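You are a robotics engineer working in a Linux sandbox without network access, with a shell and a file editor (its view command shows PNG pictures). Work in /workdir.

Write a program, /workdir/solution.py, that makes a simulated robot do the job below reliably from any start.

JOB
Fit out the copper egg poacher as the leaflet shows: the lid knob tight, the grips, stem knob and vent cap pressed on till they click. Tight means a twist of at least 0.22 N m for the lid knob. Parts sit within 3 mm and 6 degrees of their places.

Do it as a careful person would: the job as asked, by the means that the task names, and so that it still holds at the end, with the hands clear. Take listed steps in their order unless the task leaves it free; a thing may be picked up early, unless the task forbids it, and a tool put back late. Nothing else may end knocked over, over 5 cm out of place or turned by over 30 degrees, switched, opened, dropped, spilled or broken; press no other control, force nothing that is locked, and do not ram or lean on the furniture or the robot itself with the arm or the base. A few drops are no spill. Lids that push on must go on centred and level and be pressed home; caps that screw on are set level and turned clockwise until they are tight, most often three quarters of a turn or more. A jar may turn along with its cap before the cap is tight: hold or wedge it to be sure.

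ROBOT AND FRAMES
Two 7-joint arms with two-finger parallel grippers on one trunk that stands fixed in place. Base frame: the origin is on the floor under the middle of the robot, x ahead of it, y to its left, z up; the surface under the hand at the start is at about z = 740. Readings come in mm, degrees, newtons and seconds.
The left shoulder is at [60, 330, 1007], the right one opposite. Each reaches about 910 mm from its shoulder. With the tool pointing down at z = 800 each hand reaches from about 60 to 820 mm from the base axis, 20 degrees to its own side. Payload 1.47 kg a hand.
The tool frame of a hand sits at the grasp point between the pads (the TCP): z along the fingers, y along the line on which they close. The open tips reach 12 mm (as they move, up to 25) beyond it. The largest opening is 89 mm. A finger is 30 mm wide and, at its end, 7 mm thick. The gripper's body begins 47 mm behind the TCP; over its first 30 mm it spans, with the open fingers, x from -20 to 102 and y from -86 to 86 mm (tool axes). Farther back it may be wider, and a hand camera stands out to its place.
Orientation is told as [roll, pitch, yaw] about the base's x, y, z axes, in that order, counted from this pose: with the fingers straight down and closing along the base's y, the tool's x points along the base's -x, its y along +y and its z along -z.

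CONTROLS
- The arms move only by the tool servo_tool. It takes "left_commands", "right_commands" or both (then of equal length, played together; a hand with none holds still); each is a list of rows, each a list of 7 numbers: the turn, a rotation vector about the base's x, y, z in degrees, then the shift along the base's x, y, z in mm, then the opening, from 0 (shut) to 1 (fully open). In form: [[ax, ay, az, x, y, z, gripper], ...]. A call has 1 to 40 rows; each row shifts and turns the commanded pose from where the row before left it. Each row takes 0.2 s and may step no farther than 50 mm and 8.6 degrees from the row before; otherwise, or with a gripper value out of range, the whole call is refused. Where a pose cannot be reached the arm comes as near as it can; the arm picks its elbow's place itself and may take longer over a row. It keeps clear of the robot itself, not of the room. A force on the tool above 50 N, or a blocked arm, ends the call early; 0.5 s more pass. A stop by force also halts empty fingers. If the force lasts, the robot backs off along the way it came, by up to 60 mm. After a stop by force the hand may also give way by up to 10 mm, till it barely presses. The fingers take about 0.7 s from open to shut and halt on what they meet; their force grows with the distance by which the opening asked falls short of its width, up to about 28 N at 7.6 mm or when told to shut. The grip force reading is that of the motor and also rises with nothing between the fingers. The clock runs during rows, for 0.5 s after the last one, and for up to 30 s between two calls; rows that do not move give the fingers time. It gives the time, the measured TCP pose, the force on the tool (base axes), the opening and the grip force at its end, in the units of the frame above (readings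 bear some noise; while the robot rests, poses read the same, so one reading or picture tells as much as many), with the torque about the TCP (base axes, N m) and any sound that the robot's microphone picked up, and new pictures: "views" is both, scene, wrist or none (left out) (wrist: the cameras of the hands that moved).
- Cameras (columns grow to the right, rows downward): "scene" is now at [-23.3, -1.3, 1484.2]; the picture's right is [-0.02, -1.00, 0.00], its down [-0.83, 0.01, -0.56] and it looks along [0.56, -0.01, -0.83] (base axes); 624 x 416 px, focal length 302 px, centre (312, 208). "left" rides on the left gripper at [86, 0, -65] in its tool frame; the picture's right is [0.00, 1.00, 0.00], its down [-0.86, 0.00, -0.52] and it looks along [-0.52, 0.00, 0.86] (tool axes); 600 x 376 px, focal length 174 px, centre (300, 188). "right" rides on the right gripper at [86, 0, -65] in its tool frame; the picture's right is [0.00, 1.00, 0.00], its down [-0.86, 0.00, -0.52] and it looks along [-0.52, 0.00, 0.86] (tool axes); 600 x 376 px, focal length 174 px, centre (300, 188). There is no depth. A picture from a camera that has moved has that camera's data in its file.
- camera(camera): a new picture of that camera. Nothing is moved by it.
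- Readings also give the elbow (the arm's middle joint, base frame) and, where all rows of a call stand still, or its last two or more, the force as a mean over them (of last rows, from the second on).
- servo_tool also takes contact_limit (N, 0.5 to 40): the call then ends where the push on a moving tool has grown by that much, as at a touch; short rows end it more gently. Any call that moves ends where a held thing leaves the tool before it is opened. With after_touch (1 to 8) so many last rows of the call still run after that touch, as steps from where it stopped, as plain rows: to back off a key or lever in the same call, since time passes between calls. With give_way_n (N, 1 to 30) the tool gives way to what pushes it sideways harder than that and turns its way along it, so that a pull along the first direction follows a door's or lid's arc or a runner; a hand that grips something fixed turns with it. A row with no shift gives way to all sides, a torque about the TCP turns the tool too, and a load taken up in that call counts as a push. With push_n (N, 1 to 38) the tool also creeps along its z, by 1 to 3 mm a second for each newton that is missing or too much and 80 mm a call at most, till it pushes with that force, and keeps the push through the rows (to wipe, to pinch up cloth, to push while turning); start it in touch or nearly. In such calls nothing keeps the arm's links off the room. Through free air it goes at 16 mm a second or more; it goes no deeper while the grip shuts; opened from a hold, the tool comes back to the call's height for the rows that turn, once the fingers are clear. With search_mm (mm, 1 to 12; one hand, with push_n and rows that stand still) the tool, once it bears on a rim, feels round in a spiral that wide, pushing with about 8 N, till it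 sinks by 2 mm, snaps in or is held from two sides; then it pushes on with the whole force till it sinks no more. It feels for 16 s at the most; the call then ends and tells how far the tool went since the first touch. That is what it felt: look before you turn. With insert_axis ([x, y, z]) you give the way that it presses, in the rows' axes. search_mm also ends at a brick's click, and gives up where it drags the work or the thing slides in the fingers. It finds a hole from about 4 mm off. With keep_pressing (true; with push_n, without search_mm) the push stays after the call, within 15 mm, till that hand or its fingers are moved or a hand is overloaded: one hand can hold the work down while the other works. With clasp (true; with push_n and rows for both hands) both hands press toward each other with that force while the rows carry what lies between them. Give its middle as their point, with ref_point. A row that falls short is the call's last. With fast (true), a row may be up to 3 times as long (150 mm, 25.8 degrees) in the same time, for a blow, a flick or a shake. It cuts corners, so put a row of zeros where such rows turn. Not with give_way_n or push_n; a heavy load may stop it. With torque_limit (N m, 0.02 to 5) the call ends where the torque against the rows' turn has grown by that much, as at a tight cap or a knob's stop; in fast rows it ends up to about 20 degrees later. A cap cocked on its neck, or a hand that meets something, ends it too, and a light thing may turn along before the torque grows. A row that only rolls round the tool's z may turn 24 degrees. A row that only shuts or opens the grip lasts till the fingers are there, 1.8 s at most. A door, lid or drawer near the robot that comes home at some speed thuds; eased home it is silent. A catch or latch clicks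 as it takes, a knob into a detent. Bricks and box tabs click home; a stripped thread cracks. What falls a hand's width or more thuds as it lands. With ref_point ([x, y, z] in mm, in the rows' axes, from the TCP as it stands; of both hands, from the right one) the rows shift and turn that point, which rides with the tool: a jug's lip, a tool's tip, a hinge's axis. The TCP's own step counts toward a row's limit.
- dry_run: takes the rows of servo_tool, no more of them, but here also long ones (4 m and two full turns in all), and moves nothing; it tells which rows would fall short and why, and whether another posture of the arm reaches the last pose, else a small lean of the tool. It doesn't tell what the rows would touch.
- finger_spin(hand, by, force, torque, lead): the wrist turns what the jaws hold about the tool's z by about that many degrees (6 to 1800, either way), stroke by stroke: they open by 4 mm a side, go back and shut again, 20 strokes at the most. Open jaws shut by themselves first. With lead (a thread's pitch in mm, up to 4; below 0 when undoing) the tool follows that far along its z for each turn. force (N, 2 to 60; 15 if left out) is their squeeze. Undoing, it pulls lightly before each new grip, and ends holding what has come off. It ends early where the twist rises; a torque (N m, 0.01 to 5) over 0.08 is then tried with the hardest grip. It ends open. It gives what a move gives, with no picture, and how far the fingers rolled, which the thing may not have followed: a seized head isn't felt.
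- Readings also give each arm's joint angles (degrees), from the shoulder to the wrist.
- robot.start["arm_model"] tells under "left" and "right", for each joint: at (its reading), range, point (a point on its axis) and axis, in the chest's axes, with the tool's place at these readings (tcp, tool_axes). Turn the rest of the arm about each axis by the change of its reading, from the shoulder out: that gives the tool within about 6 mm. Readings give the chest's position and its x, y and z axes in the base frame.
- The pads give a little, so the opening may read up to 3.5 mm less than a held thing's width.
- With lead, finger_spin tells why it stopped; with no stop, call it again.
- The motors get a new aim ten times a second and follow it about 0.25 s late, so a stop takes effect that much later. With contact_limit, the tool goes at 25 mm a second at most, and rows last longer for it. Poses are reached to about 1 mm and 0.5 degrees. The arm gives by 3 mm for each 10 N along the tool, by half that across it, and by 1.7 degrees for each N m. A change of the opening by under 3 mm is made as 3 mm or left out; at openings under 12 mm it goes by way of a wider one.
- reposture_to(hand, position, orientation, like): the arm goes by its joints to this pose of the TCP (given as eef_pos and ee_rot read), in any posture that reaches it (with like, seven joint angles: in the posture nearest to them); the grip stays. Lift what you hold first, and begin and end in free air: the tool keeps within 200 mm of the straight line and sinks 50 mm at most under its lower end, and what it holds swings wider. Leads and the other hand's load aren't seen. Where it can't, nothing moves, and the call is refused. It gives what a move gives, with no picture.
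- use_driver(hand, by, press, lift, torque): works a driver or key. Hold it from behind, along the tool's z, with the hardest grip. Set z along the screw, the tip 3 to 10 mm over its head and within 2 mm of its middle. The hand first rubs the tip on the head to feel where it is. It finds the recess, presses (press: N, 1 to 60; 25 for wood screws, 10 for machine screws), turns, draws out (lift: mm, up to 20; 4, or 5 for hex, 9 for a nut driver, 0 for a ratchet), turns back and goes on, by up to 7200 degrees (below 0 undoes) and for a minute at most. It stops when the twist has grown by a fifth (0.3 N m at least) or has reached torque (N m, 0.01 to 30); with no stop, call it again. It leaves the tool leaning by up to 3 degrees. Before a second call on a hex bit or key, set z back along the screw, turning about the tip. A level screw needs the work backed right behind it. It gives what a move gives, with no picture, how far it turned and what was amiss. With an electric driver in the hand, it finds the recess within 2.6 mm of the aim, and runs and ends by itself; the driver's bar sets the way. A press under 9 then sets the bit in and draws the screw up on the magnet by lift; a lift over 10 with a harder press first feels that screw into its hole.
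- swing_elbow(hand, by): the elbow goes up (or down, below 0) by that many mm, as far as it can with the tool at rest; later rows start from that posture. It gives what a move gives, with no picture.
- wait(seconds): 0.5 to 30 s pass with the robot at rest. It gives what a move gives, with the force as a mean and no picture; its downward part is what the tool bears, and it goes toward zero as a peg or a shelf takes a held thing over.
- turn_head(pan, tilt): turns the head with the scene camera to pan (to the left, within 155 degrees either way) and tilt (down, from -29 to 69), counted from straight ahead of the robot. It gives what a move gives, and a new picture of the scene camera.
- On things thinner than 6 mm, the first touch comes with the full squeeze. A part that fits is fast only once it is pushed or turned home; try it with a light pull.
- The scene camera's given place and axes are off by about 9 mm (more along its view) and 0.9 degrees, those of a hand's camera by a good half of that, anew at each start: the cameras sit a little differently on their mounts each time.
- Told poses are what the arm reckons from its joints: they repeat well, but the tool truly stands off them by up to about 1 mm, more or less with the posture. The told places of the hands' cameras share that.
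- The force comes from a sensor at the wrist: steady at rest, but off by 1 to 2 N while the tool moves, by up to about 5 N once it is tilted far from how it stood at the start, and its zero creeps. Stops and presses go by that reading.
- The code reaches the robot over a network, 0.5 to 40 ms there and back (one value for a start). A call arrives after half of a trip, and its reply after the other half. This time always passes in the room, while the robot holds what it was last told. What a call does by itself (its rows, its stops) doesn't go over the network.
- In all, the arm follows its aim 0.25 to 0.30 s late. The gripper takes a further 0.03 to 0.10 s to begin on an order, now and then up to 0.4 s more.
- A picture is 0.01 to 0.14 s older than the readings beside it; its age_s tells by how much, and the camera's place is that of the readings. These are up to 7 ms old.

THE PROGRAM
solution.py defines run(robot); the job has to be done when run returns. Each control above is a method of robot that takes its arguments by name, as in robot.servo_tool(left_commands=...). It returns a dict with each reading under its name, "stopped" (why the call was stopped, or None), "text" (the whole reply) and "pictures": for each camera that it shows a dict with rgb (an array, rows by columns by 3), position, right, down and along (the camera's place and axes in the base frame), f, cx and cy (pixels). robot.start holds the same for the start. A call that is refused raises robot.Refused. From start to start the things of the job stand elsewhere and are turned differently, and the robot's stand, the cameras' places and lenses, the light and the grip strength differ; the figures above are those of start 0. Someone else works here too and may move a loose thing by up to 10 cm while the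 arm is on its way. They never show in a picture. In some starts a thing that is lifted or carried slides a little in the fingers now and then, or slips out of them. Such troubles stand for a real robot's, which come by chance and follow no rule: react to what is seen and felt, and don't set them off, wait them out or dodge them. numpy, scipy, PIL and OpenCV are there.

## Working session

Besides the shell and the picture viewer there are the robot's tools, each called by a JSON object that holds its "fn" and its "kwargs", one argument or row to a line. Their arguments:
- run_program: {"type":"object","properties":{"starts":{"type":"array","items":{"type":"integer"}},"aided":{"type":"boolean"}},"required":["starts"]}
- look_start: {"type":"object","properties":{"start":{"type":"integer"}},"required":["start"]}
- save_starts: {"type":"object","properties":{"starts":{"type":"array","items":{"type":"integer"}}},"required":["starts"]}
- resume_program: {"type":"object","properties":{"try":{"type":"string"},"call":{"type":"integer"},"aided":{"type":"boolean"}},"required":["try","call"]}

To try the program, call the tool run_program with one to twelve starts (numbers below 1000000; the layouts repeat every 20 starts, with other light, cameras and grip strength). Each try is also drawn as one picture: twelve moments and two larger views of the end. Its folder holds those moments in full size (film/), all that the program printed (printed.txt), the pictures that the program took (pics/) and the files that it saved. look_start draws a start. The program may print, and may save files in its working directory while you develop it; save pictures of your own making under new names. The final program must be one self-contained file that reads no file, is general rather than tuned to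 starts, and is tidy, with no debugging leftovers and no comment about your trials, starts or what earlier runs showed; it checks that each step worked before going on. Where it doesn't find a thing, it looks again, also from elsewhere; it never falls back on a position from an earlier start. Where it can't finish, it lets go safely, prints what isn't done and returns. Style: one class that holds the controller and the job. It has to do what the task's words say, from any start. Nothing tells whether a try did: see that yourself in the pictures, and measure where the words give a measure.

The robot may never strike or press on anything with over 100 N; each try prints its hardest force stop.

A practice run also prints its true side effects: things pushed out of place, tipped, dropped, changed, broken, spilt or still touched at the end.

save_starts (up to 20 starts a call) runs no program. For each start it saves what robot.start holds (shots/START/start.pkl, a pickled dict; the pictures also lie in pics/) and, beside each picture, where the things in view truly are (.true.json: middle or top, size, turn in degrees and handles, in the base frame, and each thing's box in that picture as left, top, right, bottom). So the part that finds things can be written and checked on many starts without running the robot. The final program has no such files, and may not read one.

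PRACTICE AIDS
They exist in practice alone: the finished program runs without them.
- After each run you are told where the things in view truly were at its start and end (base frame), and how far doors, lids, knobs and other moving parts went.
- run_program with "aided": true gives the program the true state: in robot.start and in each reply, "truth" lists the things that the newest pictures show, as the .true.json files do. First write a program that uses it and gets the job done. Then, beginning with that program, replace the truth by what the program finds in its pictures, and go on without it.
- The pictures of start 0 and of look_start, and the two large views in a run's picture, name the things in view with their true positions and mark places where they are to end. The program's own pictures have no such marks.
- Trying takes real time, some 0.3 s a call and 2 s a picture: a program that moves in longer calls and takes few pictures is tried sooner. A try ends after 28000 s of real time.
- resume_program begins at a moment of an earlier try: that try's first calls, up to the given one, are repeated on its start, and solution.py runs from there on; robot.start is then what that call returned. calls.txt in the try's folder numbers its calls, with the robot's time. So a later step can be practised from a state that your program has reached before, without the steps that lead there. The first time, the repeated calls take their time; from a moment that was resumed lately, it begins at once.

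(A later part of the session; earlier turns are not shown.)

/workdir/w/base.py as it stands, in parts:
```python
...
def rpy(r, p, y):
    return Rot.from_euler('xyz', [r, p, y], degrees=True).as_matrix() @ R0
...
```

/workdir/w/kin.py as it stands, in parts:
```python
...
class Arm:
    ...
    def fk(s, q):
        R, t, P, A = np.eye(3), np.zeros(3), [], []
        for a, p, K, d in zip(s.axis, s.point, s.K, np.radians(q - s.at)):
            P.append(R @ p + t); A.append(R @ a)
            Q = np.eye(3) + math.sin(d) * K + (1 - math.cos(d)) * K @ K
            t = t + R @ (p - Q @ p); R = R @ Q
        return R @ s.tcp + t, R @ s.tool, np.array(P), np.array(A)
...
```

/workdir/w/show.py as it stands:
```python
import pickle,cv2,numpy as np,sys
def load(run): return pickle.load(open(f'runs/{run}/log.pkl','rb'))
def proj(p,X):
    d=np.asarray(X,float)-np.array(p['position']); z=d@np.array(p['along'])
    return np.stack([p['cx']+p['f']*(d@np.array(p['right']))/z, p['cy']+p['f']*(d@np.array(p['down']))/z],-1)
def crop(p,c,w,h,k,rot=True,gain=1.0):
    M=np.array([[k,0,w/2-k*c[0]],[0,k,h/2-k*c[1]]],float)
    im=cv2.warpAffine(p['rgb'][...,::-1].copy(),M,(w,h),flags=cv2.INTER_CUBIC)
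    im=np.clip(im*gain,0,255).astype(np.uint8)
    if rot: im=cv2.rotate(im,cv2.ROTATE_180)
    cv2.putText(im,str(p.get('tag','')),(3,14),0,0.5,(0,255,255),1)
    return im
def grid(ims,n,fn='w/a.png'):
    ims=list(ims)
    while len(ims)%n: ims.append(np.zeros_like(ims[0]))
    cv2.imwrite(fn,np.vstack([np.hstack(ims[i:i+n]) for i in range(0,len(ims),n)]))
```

View /workdir/w/m0.png

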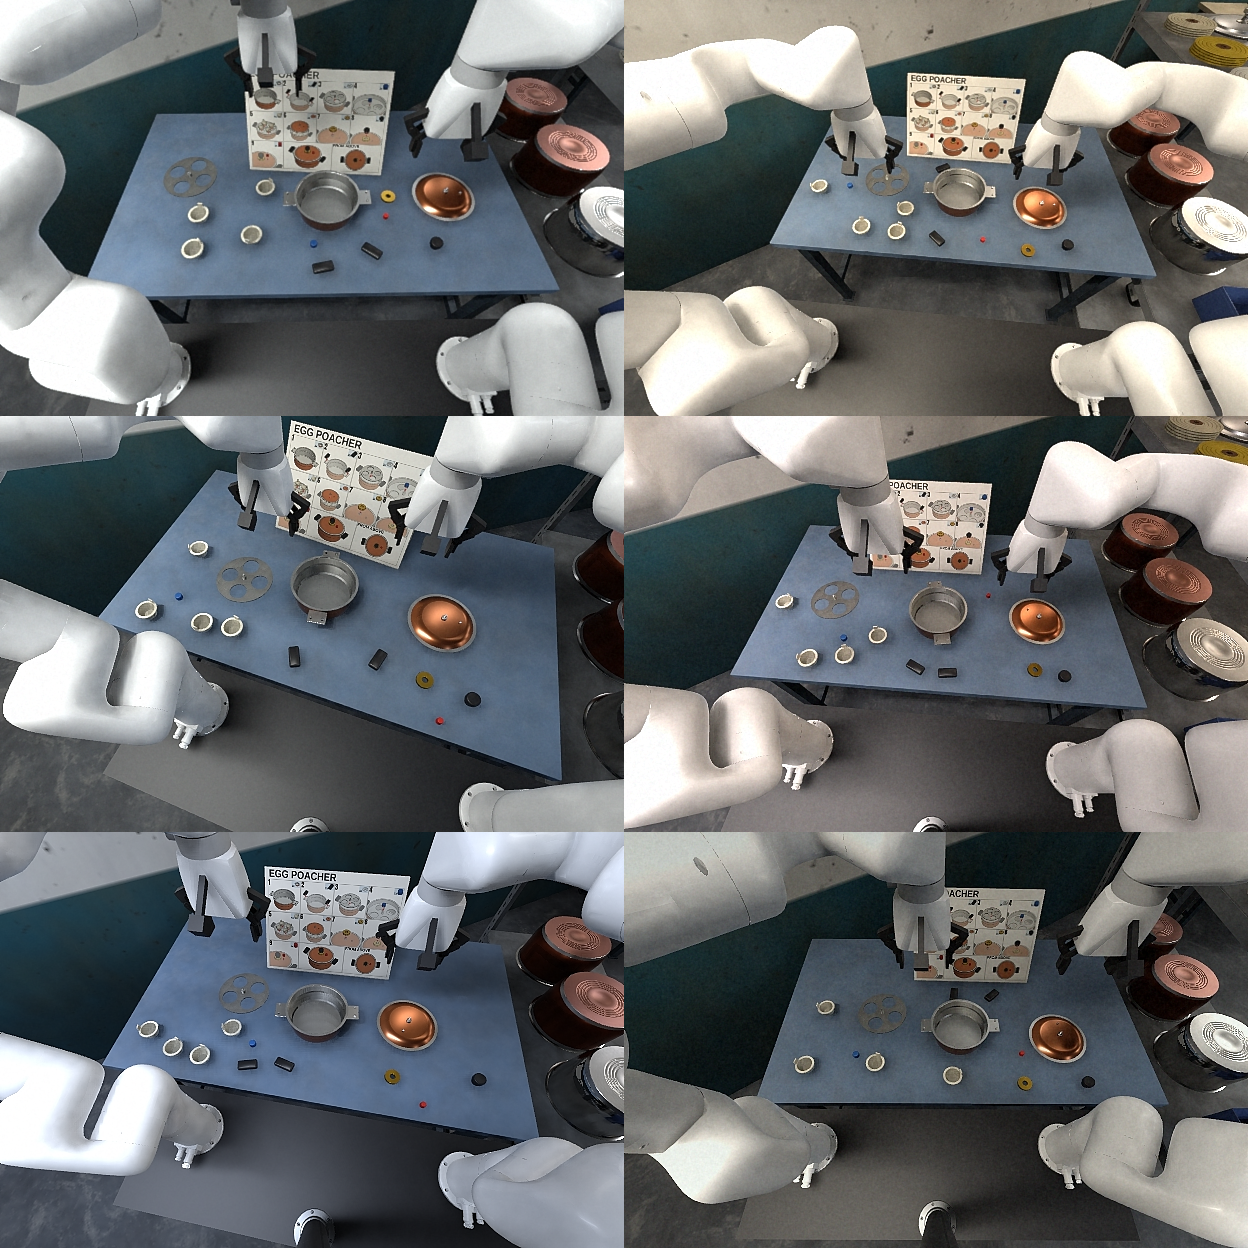

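```bash
cd /workdir; cat > w/t.py <<'E'
import sys; sys.path.insert(0,'w')
from show import *
L={p['tag']:p for r in ('006_start4','011_start4','012_start4','013_start4') for p in load(r)}
print(list(L))
tags=['grip-pre','grip','over','hover','stemover','cup-pre','cupover','cupdone','lid-pre','lidover','liddone','knobover']
grid([crop(L[t],(300,188),600,376,1) for t in tags if t in L],3)
for t in tags: 
    if t in L: print(t,np.round(L[t]['position']),L[t]['state'][L[t]['cam']+'_eef_pos'])
E
python w/t.py
```

```text
['rack20', 'pan20', 'rack90', 'pan90', 'rack180', 'pan180', 'rack270', 'pan270', 'cups180', 'cups90', 'grips90', 'grips20', 'lid-20', 'small-20', 'lid-90', 'small-90', 'lid-180', 'small-180', 'lid-270', 'small-270', 'panR', 'g0.7', 'g0.4', 'g0.2', 'g0.0', 'scene', 'grip-pre', 'grip', 'over', 'hover', 'pressed', 'done', 'rack-pre', 'rack', 'rackover', 'rackhover', 'rackin', 'rackdone', 'stem-pre', 'stem', 'stemover', 'stemhover', 'stemdone', 'stem0', 'cup-pre', 'cup', 'cupover', 'cupdone', 'lid-pre', 'lid', 'lidover', 'lidhover', 'liddone', 'collar', 'collarover', 'collardone', 'knob', 'knobover']
grip-pre [168. 233. 853.] [251.4, 257.1, 788.9]
grip [169. 234. 939.] [251.5, 257.5, 874.0]
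over [ 464. -106.  944.] [452.5, -20.6, 879.7]
hover [ 464. -106.  895.] [452.0, -20.9, 830.2]
stemover [448.   5. 944.] [437.0, 89.6, 879.6]
cup-pre [321. 493. 870.] [305.2, 577.6, 805.6]
cupover [461. 120. 945.] [407.5, 51.5, 879.9]
cupdone [461. 122. 941.] [407.9, 52.5, 877.0]
lid-pre [ 547. -219.  879.] [467.5, -185.5, 814.5]
lidover [427. 176. 965.] [437.9, 90.0, 899.7]
liddone [426. 175. 985.] [438.0, 89.3, 920.0]
knobover [352. 105. 975.] [438.2, 90.6, 909.8]
```

View /workdir/w/a.png

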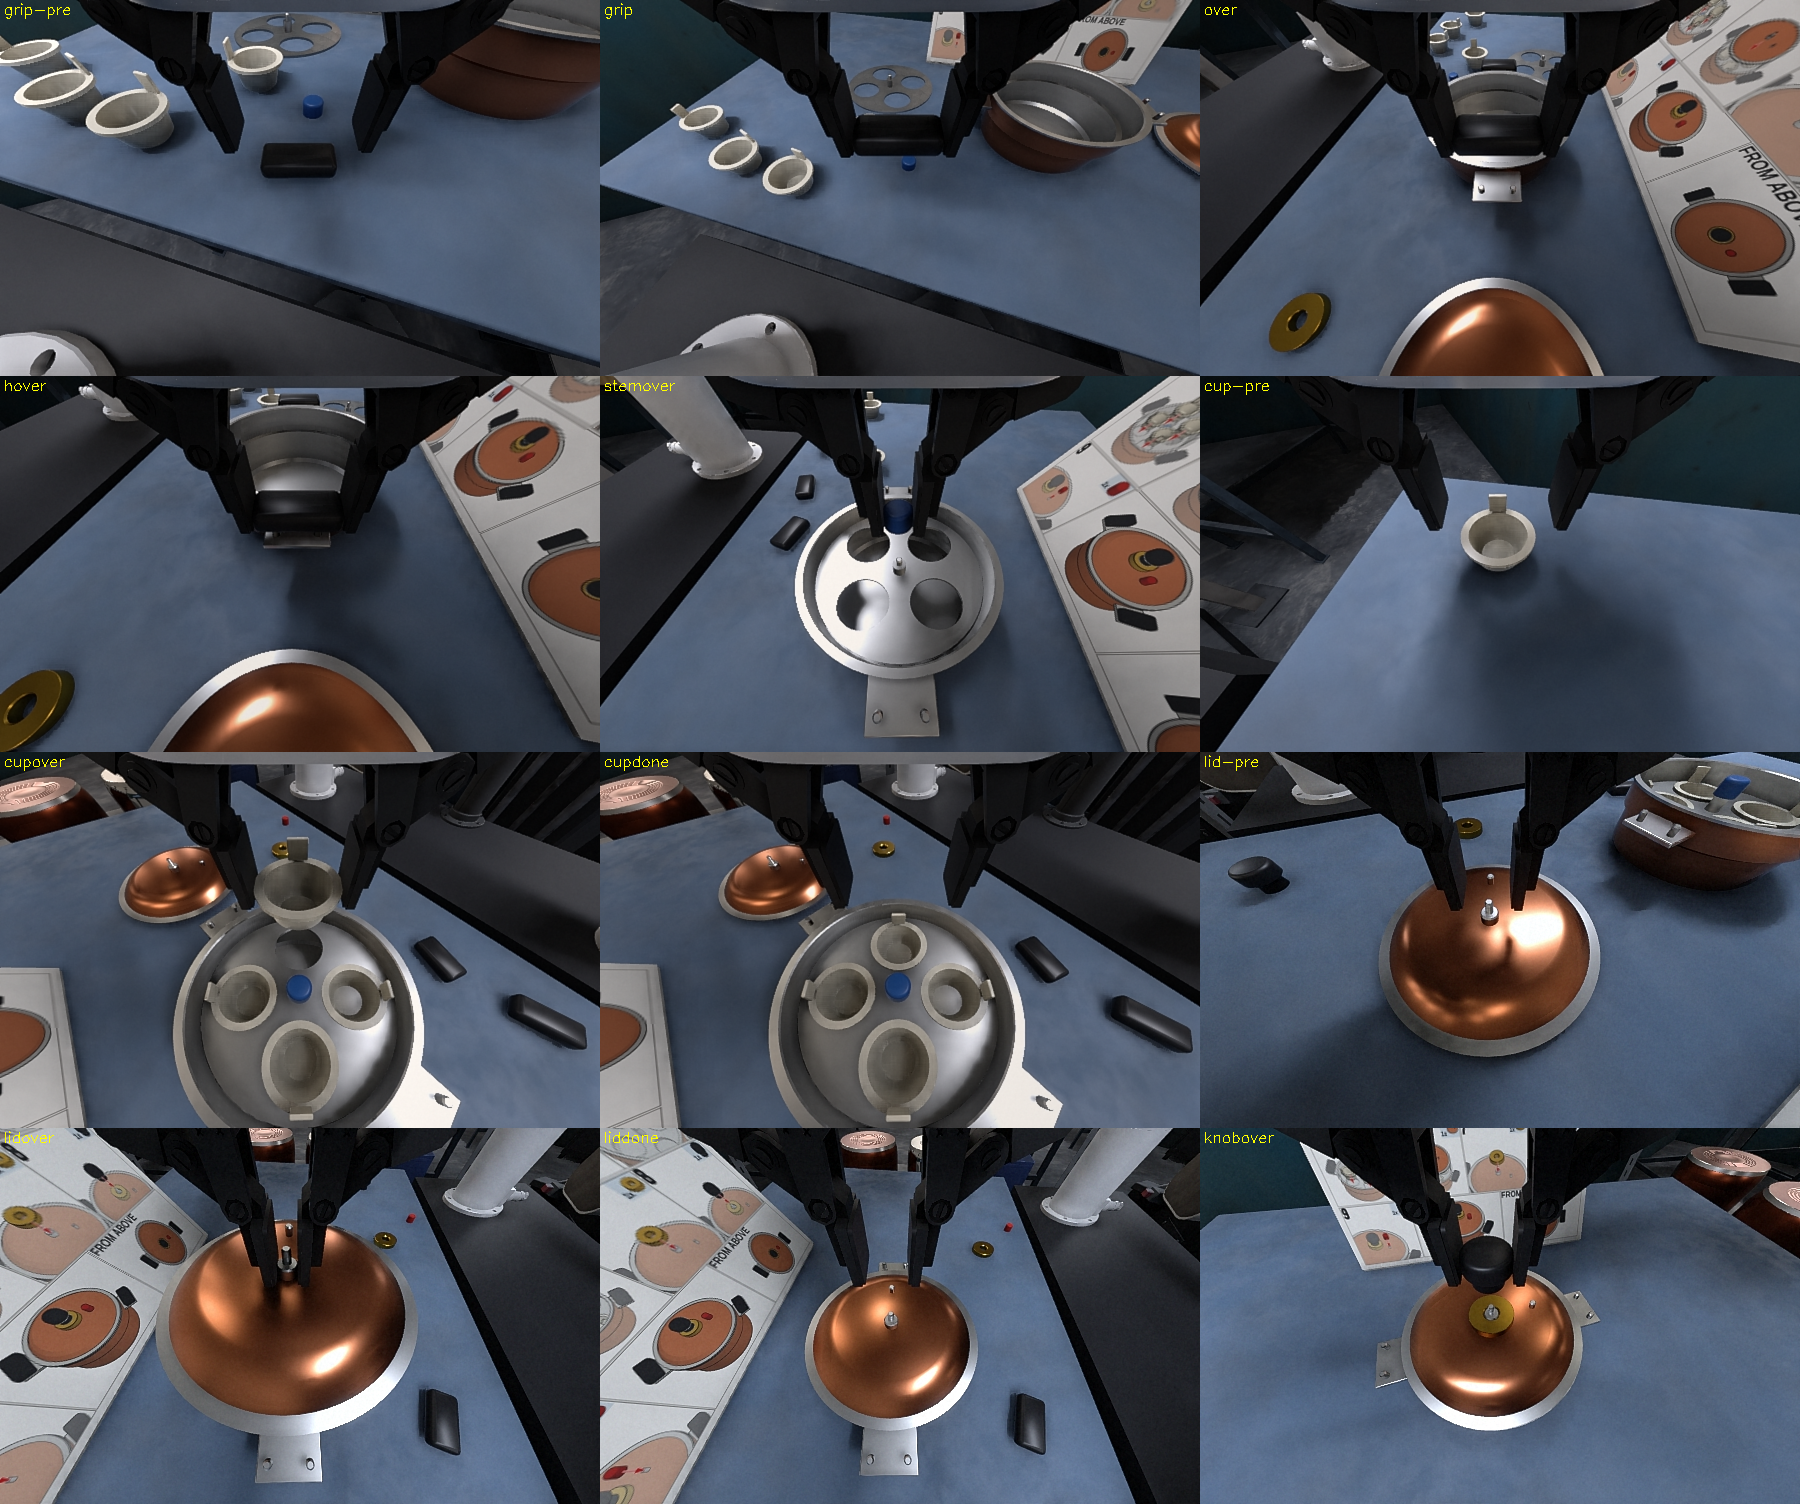

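```bash
cd /workdir; cat > w/t.py <<'E'
import pickle,numpy as np
np.set_printoptions(suppress=True,precision=3,linewidth=150)
s=pickle.load(open('shots/0/start.pkl','rb'))
print([k for k in s])
exec(open('w/base.py').read()); exec(open('w/kin.py').read())
for h in ('left','right'):
    a=Arm(s,h); print(h,a.range.tolist())
    t,R,P,A=a.fk(np.zeros(7)); print(t,R); print(np.c_[P,A])
    t,R,P,A=a.fk(np.array([0,0,0,130,0,45,0.])); print(t,R); print(np.c_[P,A])
print(s['text'])
print({k:v for k,v in s['pictures']['left'].items() if k!='rgb'})
E
python w/t.py; cat runs/015_start4/calls.txt | tail -12 | cut -c1-250
```

```text
['stopped', 'text', 't', 'left_eef_pos', 'left_ee_rot', 'left_wrist_force', 'left_torque', 'left_grip_width', 'left_grasp_force', 'left_joint angles', 'left_elbow', 'right_eef_pos', 'right_ee_rot', 'right_wrist_force', 'right_torque', 'right_grip_width', 'right_grasp_force', 'right_joint angles', 'right_elbow', 'chest position', 'chest axes', 'head pan, tilt', 'pictures', 'arm_model']
left [[-175.0, 175.0], [-116.0, 118.0], [-175.0, 175.0], [-3.0, 181.0], [-175.0, 175.0], [-95.0, 178.0], [-175.0, 175.0]]
[ -40.81   329.93  1889.307] [[-1. -0.  0.]
 [ 0. -1.  0.]
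 [ 0.  0.  1.]]
[[  60.1    329.9   1007.       0.       0.      -1.   ]
 [  60.1    329.9   1007.      -0.       1.       0.   ]
 [  60.104  329.861 1300.012   -0.      -0.      -1.   ]
 [ 112.591  329.918 1299.975    0.       1.      -0.   ]
 [  35.096  329.902 1642.513   -0.      -0.      -1.   ]
 [  35.096  329.902 1642.513    0.       1.      -0.   ]
 [ -40.883  329.924 1739.507   -0.      -0.      -1.   ]]
[521.93  329.872 899.921] [[ 0.996  0.     0.087]
 [ 0.    -1.    -0.   ]
 [ 0.087  0.    -0.996]]
[[  60.1    329.9   1007.       0.       0.      -1.   ]
 [  60.1    329.9   1007.      -0.       1.       0.   ]
 [  60.104  329.861 1300.012   -0.      -0.      -1.   ]
 [ 112.591  329.918 1299.975    0.       1.      -0.   ]
 [ 424.802  329.869 1139.161   -0.766    0.       0.643]
 [ 424.802  329.869 1139.161    0.       1.      -0.   ]
 [ 508.946  329.875 1049.158   -0.087    0.       0.996]]
right [[-175.0, 175.0], [-116.0, 118.0], [-175.0, 175.0], [-3.0, 181.0], [-175.0, 175.0], [-95.0, 178.0], [-175.0, 175.0]]
[ -40.964 -330.029 1889.456] [[-1. -0. -0.]
 [ 0. -1.  0.]
 [-0.  0.  1.]]
[[  60.1   -330.1   1007.       0.       0.       1.   ]
 [  60.1   -330.1   1007.      -0.       1.       0.   ]
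 [  60.069 -330.048 1299.985    0.       0.       1.   ]
 [ 112.576 -330.067 1300.016    0.       1.      -0.   ]
 [  34.982 -330.05  1642.572   -0.       0.       1.   ]
 [  34.982 -330.05  1642.572    0.       1.      -0.   ]
 [ -40.959 -329.98  1739.656   -0.       0.       1.   ]]
[ 522.041 -330.092  899.941] [[ 0.996 -0.     0.087]
 [-0.    -1.    -0.   ]
 [ 0.087  0.    -0.996]]
[[  60.1   -330.1   1007.       0.       0.       1.   ]
 [  60.1   -330.1   1007.      -0.       1.       0.   ]
 [  60.069 -330.048 1299.985    0.       0.       1.   ]
 [ 112.576 -330.067 1300.016    0.       1.      -0.   ]
 [ 424.866 -330.085 1139.266    0.766   -0.      -0.643]
 [ 424.866 -330.085 1139.266    0.       1.      -0.   ]
 [ 508.979 -330.029 1049.17     0.087   -0.      -0.996]]
t: 0.0
left_eef_pos: [538.3, 74.9, 1105.1]
left_ee_rot: [-0.1, 0.0, 0.0]
left_wrist_force: [0.0, 0.0, 0.0]
left_torque: [0.0, 0.0, 0.0]
left_grip_width: 88.8
left_grasp_force: 0.0
left_joint angles: [10.7, 15.0, 21.4, 76.4, -5.4, 89.5, -148.4]
left_elbow: [177.0, 287.9, 1276.8]
right_eef_pos: [393.4, -244.0, 1073.3]
right_ee_rot: [0.0, -0.1, 0.1]
right_wrist_force: [0.0, 0.0, 0.0]
right_torque: [0.0, 0.0, 0.0]
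right_grip_width: 88.8
right_grasp_force: 0.0
right_joint angles: [75.7, -40.4, -42.6, 123.0, -26.1, 89.1, -138.9]
right_elbow: [55.0, -494.0, 1255.0]
chest position: [0.1, -0.1, 1007.0]
chest axes: [[1.0, 0.0004, 0.0], [-0.0004, 1.0, 0.0], [0.0, 0.0, 1.0]]
head pan, tilt: [-1.0, 55.7]
{'position': array([ 452.4,   75.4, 1169.6]), 'right': array([-0.   ,  1.   , -0.002]), 'down': array([0.855, 0.001, 0.518]), 'along': array([ 0.518, -0.002, -0.855]), 'f': 174.5, 'cx': 300.0, 'cy': 188.0, 'age_s': 0.106}
255 356.6 s servo_tool
256 358.0 s servo_tool
257 359.4 s servo_tool
258 359.4 s camera
259 360.8 s servo_tool
260 362.2 s servo_tool
261 363.6 s servo_tool
262 363.6 s camera
263 365.0 s servo_tool
264 366.4 s servo_tool
265 367.9 s servo_tool
266 367.9 s camera
```

```bash
cd /workdir; cat > w/t.py <<'E'
import pickle,numpy as np,time
np.set_printoptions(suppress=True,precision=0,linewidth=170)
s=pickle.load(open('shots/0/start.pkl','rb'))
exec(open('w/base.py').read()); exec(open('w/kin.py').read())
a=Arm(s,'right')
def ik(a,p,R,q,j4max=170):
    q=np.array(q,float)
    for it in range(60):
        t,Q,P,A=a.fk(q)
        e=np.r_[p-t,300*Rot.from_matrix(R@Q.T).as_rotvec()]
        J=np.vstack([np.cross(A,t-P).T,300*A.T])*np.pi/180
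        W=np.diag([0,0,.01,0.3*(q[3]>j4max),.01,0,0]); ref=np.array([0,0,0,j4max,0,0,0])
        dq=np.linalg.solve(J.T@J+W@W+1e-5*np.eye(7),J.T@e+W@W@(ref-q))
        m=np.abs(dq).max()
        q+=dq*min(1,15/m)
        if m<0.05: break
    return q,np.linalg.norm(e),it,P
for r in (130,150,180,210,240,270,400,690,710,720):
  for z in (765,880):
    for sw in (30,-30):
        p=np.array([60+r,-330,z]); t=time.time()
        q,e,it,P=ik(a,p,rpy(0,0,180),[-sw,0,sw,130,0,45,0])
        print(r,z,sw,q,round(e,1),it,'elbow',P[3],'wrist',P[5],round(time.time()-t,3))
E
python w/t.py; grep -h "joint" runs/011_start4/printed.txt | head -3 | cut -c1-600
```

```text
130 765 30 [-42. -98.  94. 189.  93.  99. -49.] 43.7 59 elbow [-121.  -96. 1043.] wrist [ 155. -312. 1010.] 0.025
130 765 -30 [ 42. -98. -94. 189. -93.  99.  49.] 43.8 59 elbow [-120. -564. 1043.] wrist [ 155. -348. 1010.] 0.023
130 880 30 [-180. -151.    0.  161.    0.  170. -180.] 0.0 22 elbow [ 248. -330.  776.] wrist [ 266. -330. 1127.] 0.009
130 880 -30 [ 180. -151.   -0.  161.   -0.  170.  180.] 0.0 22 elbow [ 248. -330.  776.] wrist [ 266. -330. 1127.] 0.009
150 765 30 [-48. -94.  92. 185.  92.  94. -51.] 34.5 59 elbow [ -96.  -83. 1065.] wrist [ 173. -302. 1007.] 0.022
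150 765 -30 [ 48. -94. -92. 185. -92.  94.  51.] 34.4 59 elbow [ -95. -577. 1065.] wrist [ 173. -358. 1007.] 0.024
150 880 30 [-180. -151.    0.  157.    0.  173. -180.] 0.0 23 elbow [ 250. -330.  778.] wrist [ 286. -330. 1127.] 0.009
150 880 -30 [ 180. -151.    0.  157.   -0.  173.  180.] 0.0 23 elbow [ 250. -330.  778.] wrist [ 286. -330. 1127.] 0.009
180 765 30 [ -50. -104.   92.  179.   93.  104.  -50.] 11.0 59 elbow [ -85.  -70. 1014.] wrist [ 195. -282. 1014.] 0.022
180 765 -30 [ 51. -89. -87. 179. -87.  89.  50.] 10.6 59 elbow [ -79. -583.  934.] wrist [ 195. -378. 1013.] 0.021
180 880 30 [-60. -99.  51. 170.  53. 105. -52.] 0.0 10 elbow [-50. -54. 996.] wrist [ 194. -270. 1127.] 0.004
180 880 -30 [ 60. -98. -51. 170. -53. 104.  52.] 0.0 10 elbow [ -51. -606.  997.] wrist [ 194. -390. 1127.] 0.004
210 765 30 [-58. -86.  88. 173.  88.  86. -52.] 6.1 59 elbow [ -43.  -70. 1108.] wrist [ 224. -275. 1009.] 0.021
210 765 -30 [ 59. -86. -88. 173. -88.  86.  52.] 6.1 59 elbow [ -43. -591. 1107.] wrist [ 224. -385. 1009.] 0.022
210 880 30 [-29. -60.  31. 171.  29.  68. -24.] 0.0 12 elbow [-128. -193. 1193.] wrist [ 201. -299. 1127.] 0.005
210 880 -30 [ 29. -60. -31. 171. -29.  68.  24.] 0.0 12 elbow [-127. -467. 1193.] wrist [ 201. -361. 1127.] 0.005
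240 765 30 [-52. -31.  69. 171.  57.  35. -38.] 0.0 10 elbow [  17. -193. 1268.] wrist [ 240. -284. 1012.] 0.004
240 765 -30 [ 52. -31. -69. 171. -57.  35.  38.] 0.0 10 elbow [  17. -466. 1268.] wrist [ 240. -376. 1012.] 0.004
240 880 30 [  0. -43.   0. 168.   0.  56.   0.] 0.0 5 elbow [-102. -330. 1256.] wrist [ 224. -330. 1127.] 0.002
240 880 -30 [  0. -43.  -0. 168.  -0.  56.   0.] 0.0 5 elbow [-102. -330. 1256.] wrist [ 224. -330. 1127.] 0.002
270 765 30 [  0. -10.  -0. 169.  -0.  21.   0.] 0.0 6 elbow [  60. -330. 1305.] wrist [ 254. -330. 1012.] 0.003
270 765 -30 [  0. -10.   0. 169.   0.  21.   0.] 0.0 6 elbow [  60. -330. 1305.] wrist [ 254. -330. 1012.] 0.004
270 880 30 [  0. -35.   0. 163.   0.  52.   0.] 0.0 5 elbow [ -63. -330. 1278.] wrist [ 254. -330. 1127.] 0.002
270 880 -30 [  0. -35.  -0. 163.  -0.  52.   0.] 0.0 5 elbow [ -63. -330. 1278.] wrist [ 254. -330. 1127.] 0.002
400 765 30 [  0.  10.   0. 144.   0.  26.   0.] 0.0 5 elbow [ 164. -330. 1286.] wrist [ 384. -330. 1012.] 0.002
400 765 -30 [  0.  10.   0. 144.   0.  26.   0.] 0.0 5 elbow [ 164. -330. 1286.] wrist [ 384. -330. 1012.] 0.002
400 880 30 [  0.  -6.   0. 139.   0.  47.   0.] 0.0 5 elbow [  81. -330. 1304.] wrist [ 384. -330. 1127.] 0.002
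400 880 -30 [  0.  -6.  -0. 139.   0.  47.   0.] 0.0 5 elbow [  81. -330. 1304.] wrist [ 384. -330. 1127.] 0.003
690 765 30 [-0. 59.  0. 61.  0. 60.  0.] 0.1 6 elbow [ 338. -330. 1114.] wrist [ 674. -330. 1012.] 0.003
690 765 -30 [ 0. 59.  0. 61.  0. 60.  0.] 0.1 6 elbow [ 338. -330. 1114.] wrist [ 674. -330. 1012.] 0.003
690 880 30 [-0. 52.  0. 54.  0. 74.  0.] 0.0 7 elbow [ 323. -330. 1146.] wrist [ 674. -330. 1127.] 0.003
690 880 -30 [ 0. 52.  0. 54.  0. 74.  0.] 0.0 7 elbow [ 323. -330. 1146.] wrist [ 674. -330. 1127.] 0.003
710 765 30 [-0. 66.  0. 48.  0. 66.  0.] 0.0 8 elbow [ 349. -330. 1078.] wrist [ 694. -330. 1012.] 0.003
710 765 -30 [-0. 66.  0. 48.  0. 66.  0.] 0.0 8 elbow [ 349. -330. 1078.] wrist [ 694. -330. 1012.] 0.004
710 880 30 [-0. 62.  0. 35.  0. 82.  0.] 0.0 8 elbow [ 344. -330. 1096.] wrist [ 694. -330. 1127.] 0.004
710 880 -30 [-0. 62.  0. 35.  0. 82.  0.] 0.0 8 elbow [ 344. -330. 1096.] wrist [ 694. -330. 1127.] 0.004
720 765 30 [-0. 72.  0. 37.  0. 71.  0.] 0.0 9 elbow [ 355. -330. 1049.] wrist [ 704. -330. 1012.] 0.004
720 765 -30 [-0. 72.  0. 37.  0. 71.  0.] 0.0 9 elbow [ 355. -330. 1049.] wrist [ 704. -330. 1012.] 0.004
720 880 30 [-0. 76.  0. 10.  0. 94.  0.] 6.3 59 elbow [ 351. -330. 1068.] wrist [ 698. -330. 1126.] 0.023
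720 880 -30 [-0. 76.  0. 10.  0. 94.  0.] 6.3 59 elbow [ 351. -330. 1068.] wrist [ 698. -330. 1126.] 0.024
```

```bash
cd /workdir; cat > w/t.py <<'E'
import sys; sys.path.insert(0,'w')
from show import *
for r in ('011_start4','012_start4','013_start4'):
  for p in load(r):
    h=p['cam']; s=p['state']
    if h!='scene': print(r,p['tag'],h,s[h+'_eef_pos'],s[h+'_ee_rot'],s[h+'_joint angles'],s[h+'_elbow'])
print(s['text'])
E
python w/t.py
```

```text
011_start4 grip-pre left [271.5, 154.5, 788.0] [0.0, -0.2, -14.7] [41.3, -15.5, -1.9, 168.2, -1.4, 27.2, -154.0] [40.1, 349.8, 1303.1]
011_start4 grip left [272.6, 153.7, 873.7] [0.1, -0.1, -14.7] [41.7, -32.2, -2.1, 162.5, -1.6, 49.6, -153.7] [-22.1, 406.0, 1283.1]
011_start4 over left [424.1, 199.5, 880.3] [-0.1, 0.0, -82.7] [17.9, -8.6, 1.8, 141.7, 0.4, 47.0, 116.7] [67.1, 326.0, 1305.0]
011_start4 hover left [424.6, 199.8, 829.7] [-0.1, 0.0, -82.7] [17.7, -2.1, 2.0, 144.7, 0.2, 37.5, 116.9] [98.9, 316.1, 1302.1]
011_start4 pressed left [424.4, 199.8, 817.9] [0.0, 0.0, -82.8] [17.6, -0.3, 2.1, 145.2, 0.1, 35.1, 116.7] [108.0, 312.9, 1299.9]
011_start4 done left [423.6, 199.6, 883.7] [0.0, 0.0, -82.8] [17.4, -9.1, 2.3, 141.6, 0.5, 47.5, 116.6] [64.1, 326.0, 1304.8]
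011_start4 grip-pre left [251.4, 257.1, 788.9] [0.2, -0.1, 16.1] [27.2, -35.7, -10.6, 181.3, -11.4, 34.5, -135.9] [-50.0, 398.2, 1274.9]
011_start4 grip left [251.5, 257.5, 874.0] [-0.1, 0.0, 16.0] [38.0, -57.0, -19.7, 173.2, -18.4, 63.3, -128.6] [-101.3, 478.9, 1208.0]
011_start4 over left [452.5, -20.6, 879.7] [-0.1, 0.1, 97.5] [42.9, 15.9, -1.2, 111.7, 0.4, 52.2, -41.1] [157.1, 242.0, 1274.0]
011_start4 hover left [452.0, -20.9, 830.2] [0.1, -0.1, 97.4] [42.6, 20.6, -0.8, 114.0, 0.4, 45.4, -41.1] [173.0, 227.1, 1262.9]
011_start4 pressed left [452.0, -21.6, 818.7] [0.0, -0.2, 96.4] [41.3, 22.0, 0.7, 114.2, -0.5, 44.0, -41.4] [179.0, 225.2, 1258.8]
011_start4 done left [451.1, -22.8, 885.1] [0.0, -0.1, 97.1] [41.0, 15.8, 1.2, 110.9, -0.5, 53.3, -40.5] [158.0, 244.0, 1275.0]
011_start4 rack-pre left [504.2, 347.2, 793.5] [-0.1, 0.0, 167.5] [-2.5, 12.3, 0.3, 134.0, -0.2, 33.8, -14.5] [174.0, 335.1, 1281.9]
011_start4 rack left [504.5, 347.6, 878.4] [0.4, 0.1, 167.5] [-2.9, 2.1, 0.5, 130.1, 0.6, 47.8, -15.3] [123.0, 333.1, 1297.9]
011_start4 rackover left [437.8, 89.0, 880.3] [0.0, 0.0, -172.9] [15.9, 2.5, 16.7, 129.4, -0.9, 48.2, 40.3] [117.0, 297.9, 1296.9]
011_start4 rackhover left [437.4, 89.4, 839.3] [0.1, 0.0, -172.4] [16.2, 7.1, 16.4, 131.8, -2.9, 41.4, 42.3] [138.0, 292.0, 1292.0]
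011_start4 rackin left [437.2, 89.3, 810.3] [0.1, 0.0, -172.4] [16.6, 10.8, 15.9, 132.9, -4.9, 36.7, 43.7] [156.2, 286.2, 1285.1]
011_start4 rackdone left [436.9, 90.1, 879.9] [0.1, 0.0, -172.3] [15.9, 2.3, 16.6, 129.7, -0.8, 48.0, 40.7] [115.0, 299.0, 1298.1]
011_start4 stem-pre left [320.7, 262.7, 791.9] [0.2, -0.3, 90.0] [15.4, -17.5, -1.1, 168.8, -1.1, 28.9, -74.6] [24.1, 340.9, 1301.9]
011_start4 stem left [321.2, 263.9, 877.6] [-0.1, -0.2, 90.0] [15.6, -34.4, -1.3, 163.2, -1.2, 51.2, -74.7] [-58.0, 363.9, 1277.9]
011_start4 stemover left [438.0, 88.6, 879.8] [-0.1, -0.2, 89.9] [29.6, 2.6, 3.1, 129.2, -0.5, 48.3, -57.0] [116.1, 295.1, 1296.9]
011_start4 stemhover left [438.2, 90.0, 838.3] [-0.1, 0.1, 90.0] [29.3, 6.9, 3.1, 131.9, -0.5, 41.0, -57.3] [135.0, 285.0, 1291.9]
011_start4 stemdone left [437.7, 89.8, 883.3] [0.1, 0.2, 90.3] [28.7, 2.0, 3.7, 129.3, 0.1, 48.7, -57.4] [113.0, 296.9, 1298.0]
012_start4 rack-pre left [504.1, 347.1, 793.7] [0.1, 0.1, 167.8] [-2.5, 12.3, 0.3, 134.0, 0.1, 33.6, -14.5] [173.0, 335.0, 1282.2]
012_start4 rack left [503.8, 347.8, 878.3] [-0.4, -0.1, 167.8] [-2.2, 2.0, 0.1, 130.3, -0.5, 47.7, -14.0] [122.1, 332.2, 1297.9]
012_start4 rackdone left [437.6, 90.7, 881.9] [-0.1, -0.1, 97.0] [10.1, 2.3, 22.5, 129.5, -1.4, 48.4, -49.5] [116.0, 299.9, 1298.1]
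012_start4 stem0 left [320.9, 263.6, 767.1] [-0.1, -0.1, 90.2] [28.7, -11.3, -17.0, 169.4, -9.2, 21.6, -69.1] [60.0, 346.8, 1304.1]
012_start4 stemover left [437.0, 89.6, 879.6] [0.1, 0.1, 96.9] [35.4, 2.3, -3.0, 129.6, 0.3, 48.0, -50.9] [113.9, 294.9, 1298.1]
012_start4 stemdone left [436.4, 91.1, 888.7] [-0.2, -0.1, 97.0] [34.7, 1.2, -2.2, 129.3, -0.2, 49.4, -50.4] [109.0, 297.8, 1299.0]
012_start4 cup-pre left [353.6, 333.2, 805.2] [0.1, 0.0, 103.9] [1.0, -15.4, -1.9, 163.9, -0.8, 31.7, -76.2] [33.0, 332.1, 1302.9]
012_start4 cup left [353.9, 333.2, 890.6] [0.0, 0.1, 103.9] [1.3, -29.8, -2.0, 157.8, -1.2, 51.9, -75.8] [-40.1, 334.1, 1287.0]
012_start4 cupover left [399.5, 119.0, 880.0] [0.0, 0.0, 142.2] [30.1, -6.2, 1.7, 139.3, 0.2, 46.9, -6.1] [77.0, 317.8, 1304.0]
012_start4 cupdone left [399.0, 120.4, 877.2] [0.1, 0.2, 142.7] [29.4, -6.3, 2.3, 139.9, 0.5, 46.2, -5.9] [77.1, 318.0, 1304.2]
012_start4 cup-pre left [259.9, 480.7, 805.2] [0.1, -0.2, 161.3] [-35.8, -25.7, -1.4, 171.9, -1.3, 34.0, -54.7] [-5.0, 285.1, 1294.0]
012_start4 cup left [259.9, 480.0, 890.5] [0.0, -0.2, 161.3] [-36.1, -41.4, -0.7, 164.8, -0.7, 56.7, -55.0] [-65.1, 240.0, 1261.8]
012_start4 cupover left [475.2, 61.1, 879.8] [0.0, -0.1, 142.2] [32.4, 10.7, 0.6, 118.9, -0.1, 50.5, -4.8] [148.9, 273.0, 1285.0]
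012_start4 cupdone left [474.9, 61.4, 877.5] [0.0, 0.3, 142.7] [31.8, 10.5, 1.2, 119.6, -0.3, 49.6, -4.2] [149.0, 273.9, 1285.1]
012_start4 cup-pre left [250.3, 393.8, 805.8] [0.2, -0.4, 173.3] [-17.8, -42.2, -1.0, 180.9, -1.1, 41.7, -24.5] [-89.9, 282.9, 1258.9]
012_start4 cup left [249.8, 394.0, 890.2] [0.1, -0.2, 173.3] [4.4, -61.3, -23.9, 171.1, -22.2, 69.7, -6.1] [-171.8, 369.0, 1190.0]
012_start4 cupover left [466.6, 128.2, 880.2] [0.1, -0.1, -127.8] [25.2, 3.4, 1.2, 128.2, 0.1, 48.3, 78.6] [122.9, 299.1, 1296.1]
012_start4 cupdone left [465.9, 128.8, 876.4] [0.0, 0.2, -127.3] [25.1, 3.7, 1.4, 128.6, -0.3, 47.7, 79.4] [123.9, 299.0, 1296.2]
012_start4 cup-pre left [305.2, 577.6, 805.6] [0.1, -0.2, 99.9] [-40.8, -5.0, -4.5, 153.3, -1.1, 31.7, -124.4] [77.1, 350.1, 1303.1]
012_start4 cup left [305.6, 577.1, 890.5] [0.0, -0.3, 99.9] [-43.0, -17.5, -2.0, 148.3, -1.1, 49.0, -124.4] [30.9, 304.9, 1302.4]
012_start4 cupover left [407.5, 51.5, 879.9] [0.1, 0.1, -128.0] [19.3, 2.0, 19.6, 130.0, -1.1, 47.9, 91.6] [110.9, 293.9, 1298.2]
012_start4 cupdone left [407.9, 52.5, 877.0] [0.0, -0.2, -127.4] [19.2, 2.3, 19.4, 130.3, -0.8, 47.5, 91.7] [112.1, 292.8, 1298.0]
012_start4 lid-pre right [467.5, -185.5, 814.5] [0.0, 0.0, 157.0] [15.6, 7.6, 3.9, 136.0, -0.8, 36.5, 43.2] [146.2, -301.9, 1290.9]
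012_start4 lid right [467.0, -185.7, 899.9] [-0.1, 0.1, 157.0] [19.3, -2.3, 0.2, 131.3, 0.0, 50.9, 42.5] [98.0, -316.2, 1302.0]
012_start4 lidover right [437.9, 90.0, 899.7] [-0.1, 0.0, -82.9] [46.6, 21.6, 1.6, 99.9, -0.6, 58.6, -48.7] [167.0, -214.8, 1259.9]
012_start4 lidhover right [437.4, 89.5, 864.7] [-0.1, 0.0, -82.3] [46.3, 24.1, 2.0, 102.5, -1.0, 53.6, -49.1] [174.1, -208.1, 1253.1]
012_start4 liddone right [438.0, 89.3, 920.0] [0.1, 0.1, -82.3] [45.6, 20.3, 2.8, 98.6, -1.1, 61.1, -49.0] [163.8, -221.2, 1264.1]
013_start4 collar right [288.1, -150.3, 885.9] [-0.1, 0.0, -82.9] [35.9, -29.9, 2.4, 158.8, 1.6, 51.2, -60.1] [-23.0, -386.9, 1287.0]
013_start4 collarover right [437.9, 89.7, 899.6] [-0.1, 0.0, -82.9] [46.1, 21.6, 2.2, 100.0, -0.9, 58.5, -48.6] [167.0, -216.1, 1260.0]
013_start4 collardone right [437.3, 89.0, 916.8] [0.0, 0.1, -82.9] [45.2, 20.3, 3.2, 99.0, -1.2, 60.7, -48.3] [164.2, -221.0, 1263.0]
013_start4 knob right [316.3, -376.9, 895.1] [0.1, 0.1, -90.2] [-12.4, -39.0, 2.1, 162.8, 1.7, 56.2, -101.6] [-79.9, -297.0, 1268.0]
013_start4 knobover right [438.2, 90.6, 909.8] [0.2, 0.2, -9.8] [45.7, 21.0, 2.6, 99.2, -0.8, 59.8, -121.7] [166.0, -217.9, 1261.8]
t: 251.6
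left_eef_pos: [330.0, 380.0, 950.1]
left_ee_rot: [0.0, -0.2, 90.2]
left_wrist_force: [-0.1, -0.1, 0.0]
left_torque: [0.01, -0.02, 0.0]
left_grip_width: 61.6
left_grasp_force: 0.0
left_joint angles: [-10.3, -39.5, 0.0, 153.7, -0.2, 65.8, -100.0]
left_elbow: [-84.0, 303.9, 1266.0]
right_eef_pos: [438.2, 90.6, 909.8]
right_ee_rot: [0.2, 0.2, -9.8]
right_wrist_force: [-0.5, -0.3, -0.4]
right_torque: [0.02, -0.06, 0.0]
right_grip_width: 33.5
right_grasp_force: 27.8
right_joint angles: [45.7, 21.0, 2.6, 99.2, -0.8, 59.8, -121.7]
right_elbow: [166.0, -217.9, 1261.8]
chest position: [-0.0, 0.2, 1007.0]
chest axes: [[1.0, 0.0002, 0.0], [-0.0002, 1.0, 0.0], [0.0, 0.0, 1.0]]
head pan, tilt: [10.0, 60.8]
```

```bash
cd /workdir; cat > w/t.py <<'E'
import pickle,numpy as np,time
np.set_printoptions(suppress=True,precision=0,linewidth=170)
s=pickle.load(open('shots/0/start.pkl','rb'))
exec(open('w/base.py').read()); exec(open('w/kin.py').read())
a=Arm(s,'right')
def ik(a,p,R,q,W):
    q=np.array(q,float); ref=q.copy(); W=np.diag(W)
    for it in range(60):
        t,Q,P,A=a.fk(q)
        e=np.r_[p-t,300*Rot.from_matrix(R@Q.T).as_rotvec()]
        J=np.vstack([np.cross(A,t-P).T,300*A.T])*np.pi/180
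        dq=np.linalg.solve(J.T@J+W@W+1e-5*np.eye(7),J.T@e+W@W@(ref-q))
        m=np.abs(dq).max()
        q+=dq*min(1,15/m)
        if m<0.05: break
    return q,np.linalg.norm(e),it,P
for r in (110,130,150,180,210,240,270,400):
  for z in (765,880,950):
    for j5 in (160,):
        p=np.array([60+r,-330,z]); t=time.time()
        q,e,it,P=ik(a,p,rpy(0,0,0),[0,0,0,150,j5,-30,0],[0,0,0.002,0,0.01,0,0])
        print(r,z,q,round(e,1),it,'elbow',P[3],'wrist',P[5],round(time.time()-t,3))
E
python w/t.py
```

```text
110 765 [ 40. -15. -28. 172. 161. -22.  30.] 0.0 10 elbow [  53. -368. 1302.] wrist [ 236. -292. 1012.] 0.006
110 880 [ 43. -43. -23. 166. 161. -57.  37.] 0.0 12 elbow [ -47. -459. 1253.] wrist [ 231. -285. 1127.] 0.005
110 950 [ 54. -52. -23. 157. 161. -73.  45.] 0.0 16 elbow [ -40. -506. 1225.] wrist [ 223. -276. 1197.] 0.006
130 765 [ 46. -11. -37. 168. 162. -22.  27.] 0.0 11 elbow [  72. -363. 1303.] wrist [ 258. -296. 1012.] 0.005
130 880 [ 42. -38. -25. 162. 161. -54.  33.] 0.0 11 elbow [ -29. -441. 1268.] wrist [ 254. -289. 1127.] 0.005
130 950 [ 50. -46. -25. 154. 161. -70.  39.] 0.0 14 elbow [ -36. -481. 1244.] wrist [ 249. -282. 1197.] 0.006
150 765 [ 59.  -8. -51. 164. 162. -22.  25.] 0.0 14 elbow [  90. -359. 1302.] wrist [ 279. -298. 1012.] 0.006
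150 880 [ 42. -32. -28. 159. 161. -52.  30.] 0.0 11 elbow [ -10. -428. 1279.] wrist [ 276. -292. 1127.] 0.005
150 950 [ 49. -41. -27. 151. 161. -68.  35.] 0.0 13 elbow [ -25. -463. 1259.] wrist [ 272. -287. 1197.] 0.005
180 765 [ -9.   0.   9. 157. 180. -22.   0.] 0.0 22 elbow [ 115. -330. 1300.] wrist [ 316. -330. 1012.] 0.009
180 880 [ 46. -26. -34. 153. 162. -50.  26.] 0.0 11 elbow [  20. -413. 1290.] wrist [ 308. -296. 1127.] 0.005
180 950 [ 49. -34. -31. 146. 162. -65.  30.] 0.0 12 elbow [  -2. -442. 1276.] wrist [ 306. -292. 1197.] 0.006
210 765 [-49.   8.  54. 152. 165. -24.  19.] 0.0 16 elbow [ 138. -354. 1293.] wrist [ 342. -305. 1012.] 0.007
210 880 [ 52. -20. -42. 147. 162. -49.  24.] 0.0 13 elbow [  49. -402. 1296.] wrist [ 339. -299. 1127.] 0.005
210 950 [ 52. -27. -37. 141. 162. -63.  27.] 0.0 13 elbow [  24. -427. 1286.] wrist [ 338. -296. 1197.] 0.006
240 765 [-35.  11.  41. 146. 163. -26.  20.] 0.0 10 elbow [ 159. -358. 1286.] wrist [ 371. -304. 1012.] 0.004
240 880 [ 65. -16. -56. 142. 163. -49.  22.] 0.0 17 elbow [  78. -395. 1297.] wrist [ 370. -302. 1127.] 0.007
240 950 [ 58. -22. -45. 135. 162. -62.  24.] 0.0 14 elbow [  52. -415. 1292.] wrist [ 369. -299. 1197.] 0.006
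270 765 [-28.  15.  33. 140. 162. -28.  20.] 0.0 9 elbow [ 179. -360. 1278.] wrist [ 401. -304. 1012.] 0.004
270 880 [ 36.  -3. -35. 135. 178. -47.   3.] 0.0 59 elbow [ 101. -337. 1302.] wrist [ 406. -327. 1127.] 0.022
270 950 [ 70. -18. -58. 129. 162. -62.  22.] 0.0 18 elbow [  80. -408. 1294.] wrist [ 400. -301. 1197.] 0.008
400 765 [-16.  33.  22. 110. 161. -40.  18.] 0.0 6 elbow [ 260. -367. 1225.] wrist [ 532. -307. 1012.] 0.003
400 880 [-28.  24.  37. 106. 163. -56.  16.] 0.0 10 elbow [ 214. -377. 1257.] wrist [ 533. -309. 1127.] 0.004
400 950 [-35.  21.  45. 100. 164. -66.  15.] 0.0 13 elbow [ 196. -379. 1267.] wrist [ 533. -310. 1197.] 0.005
```

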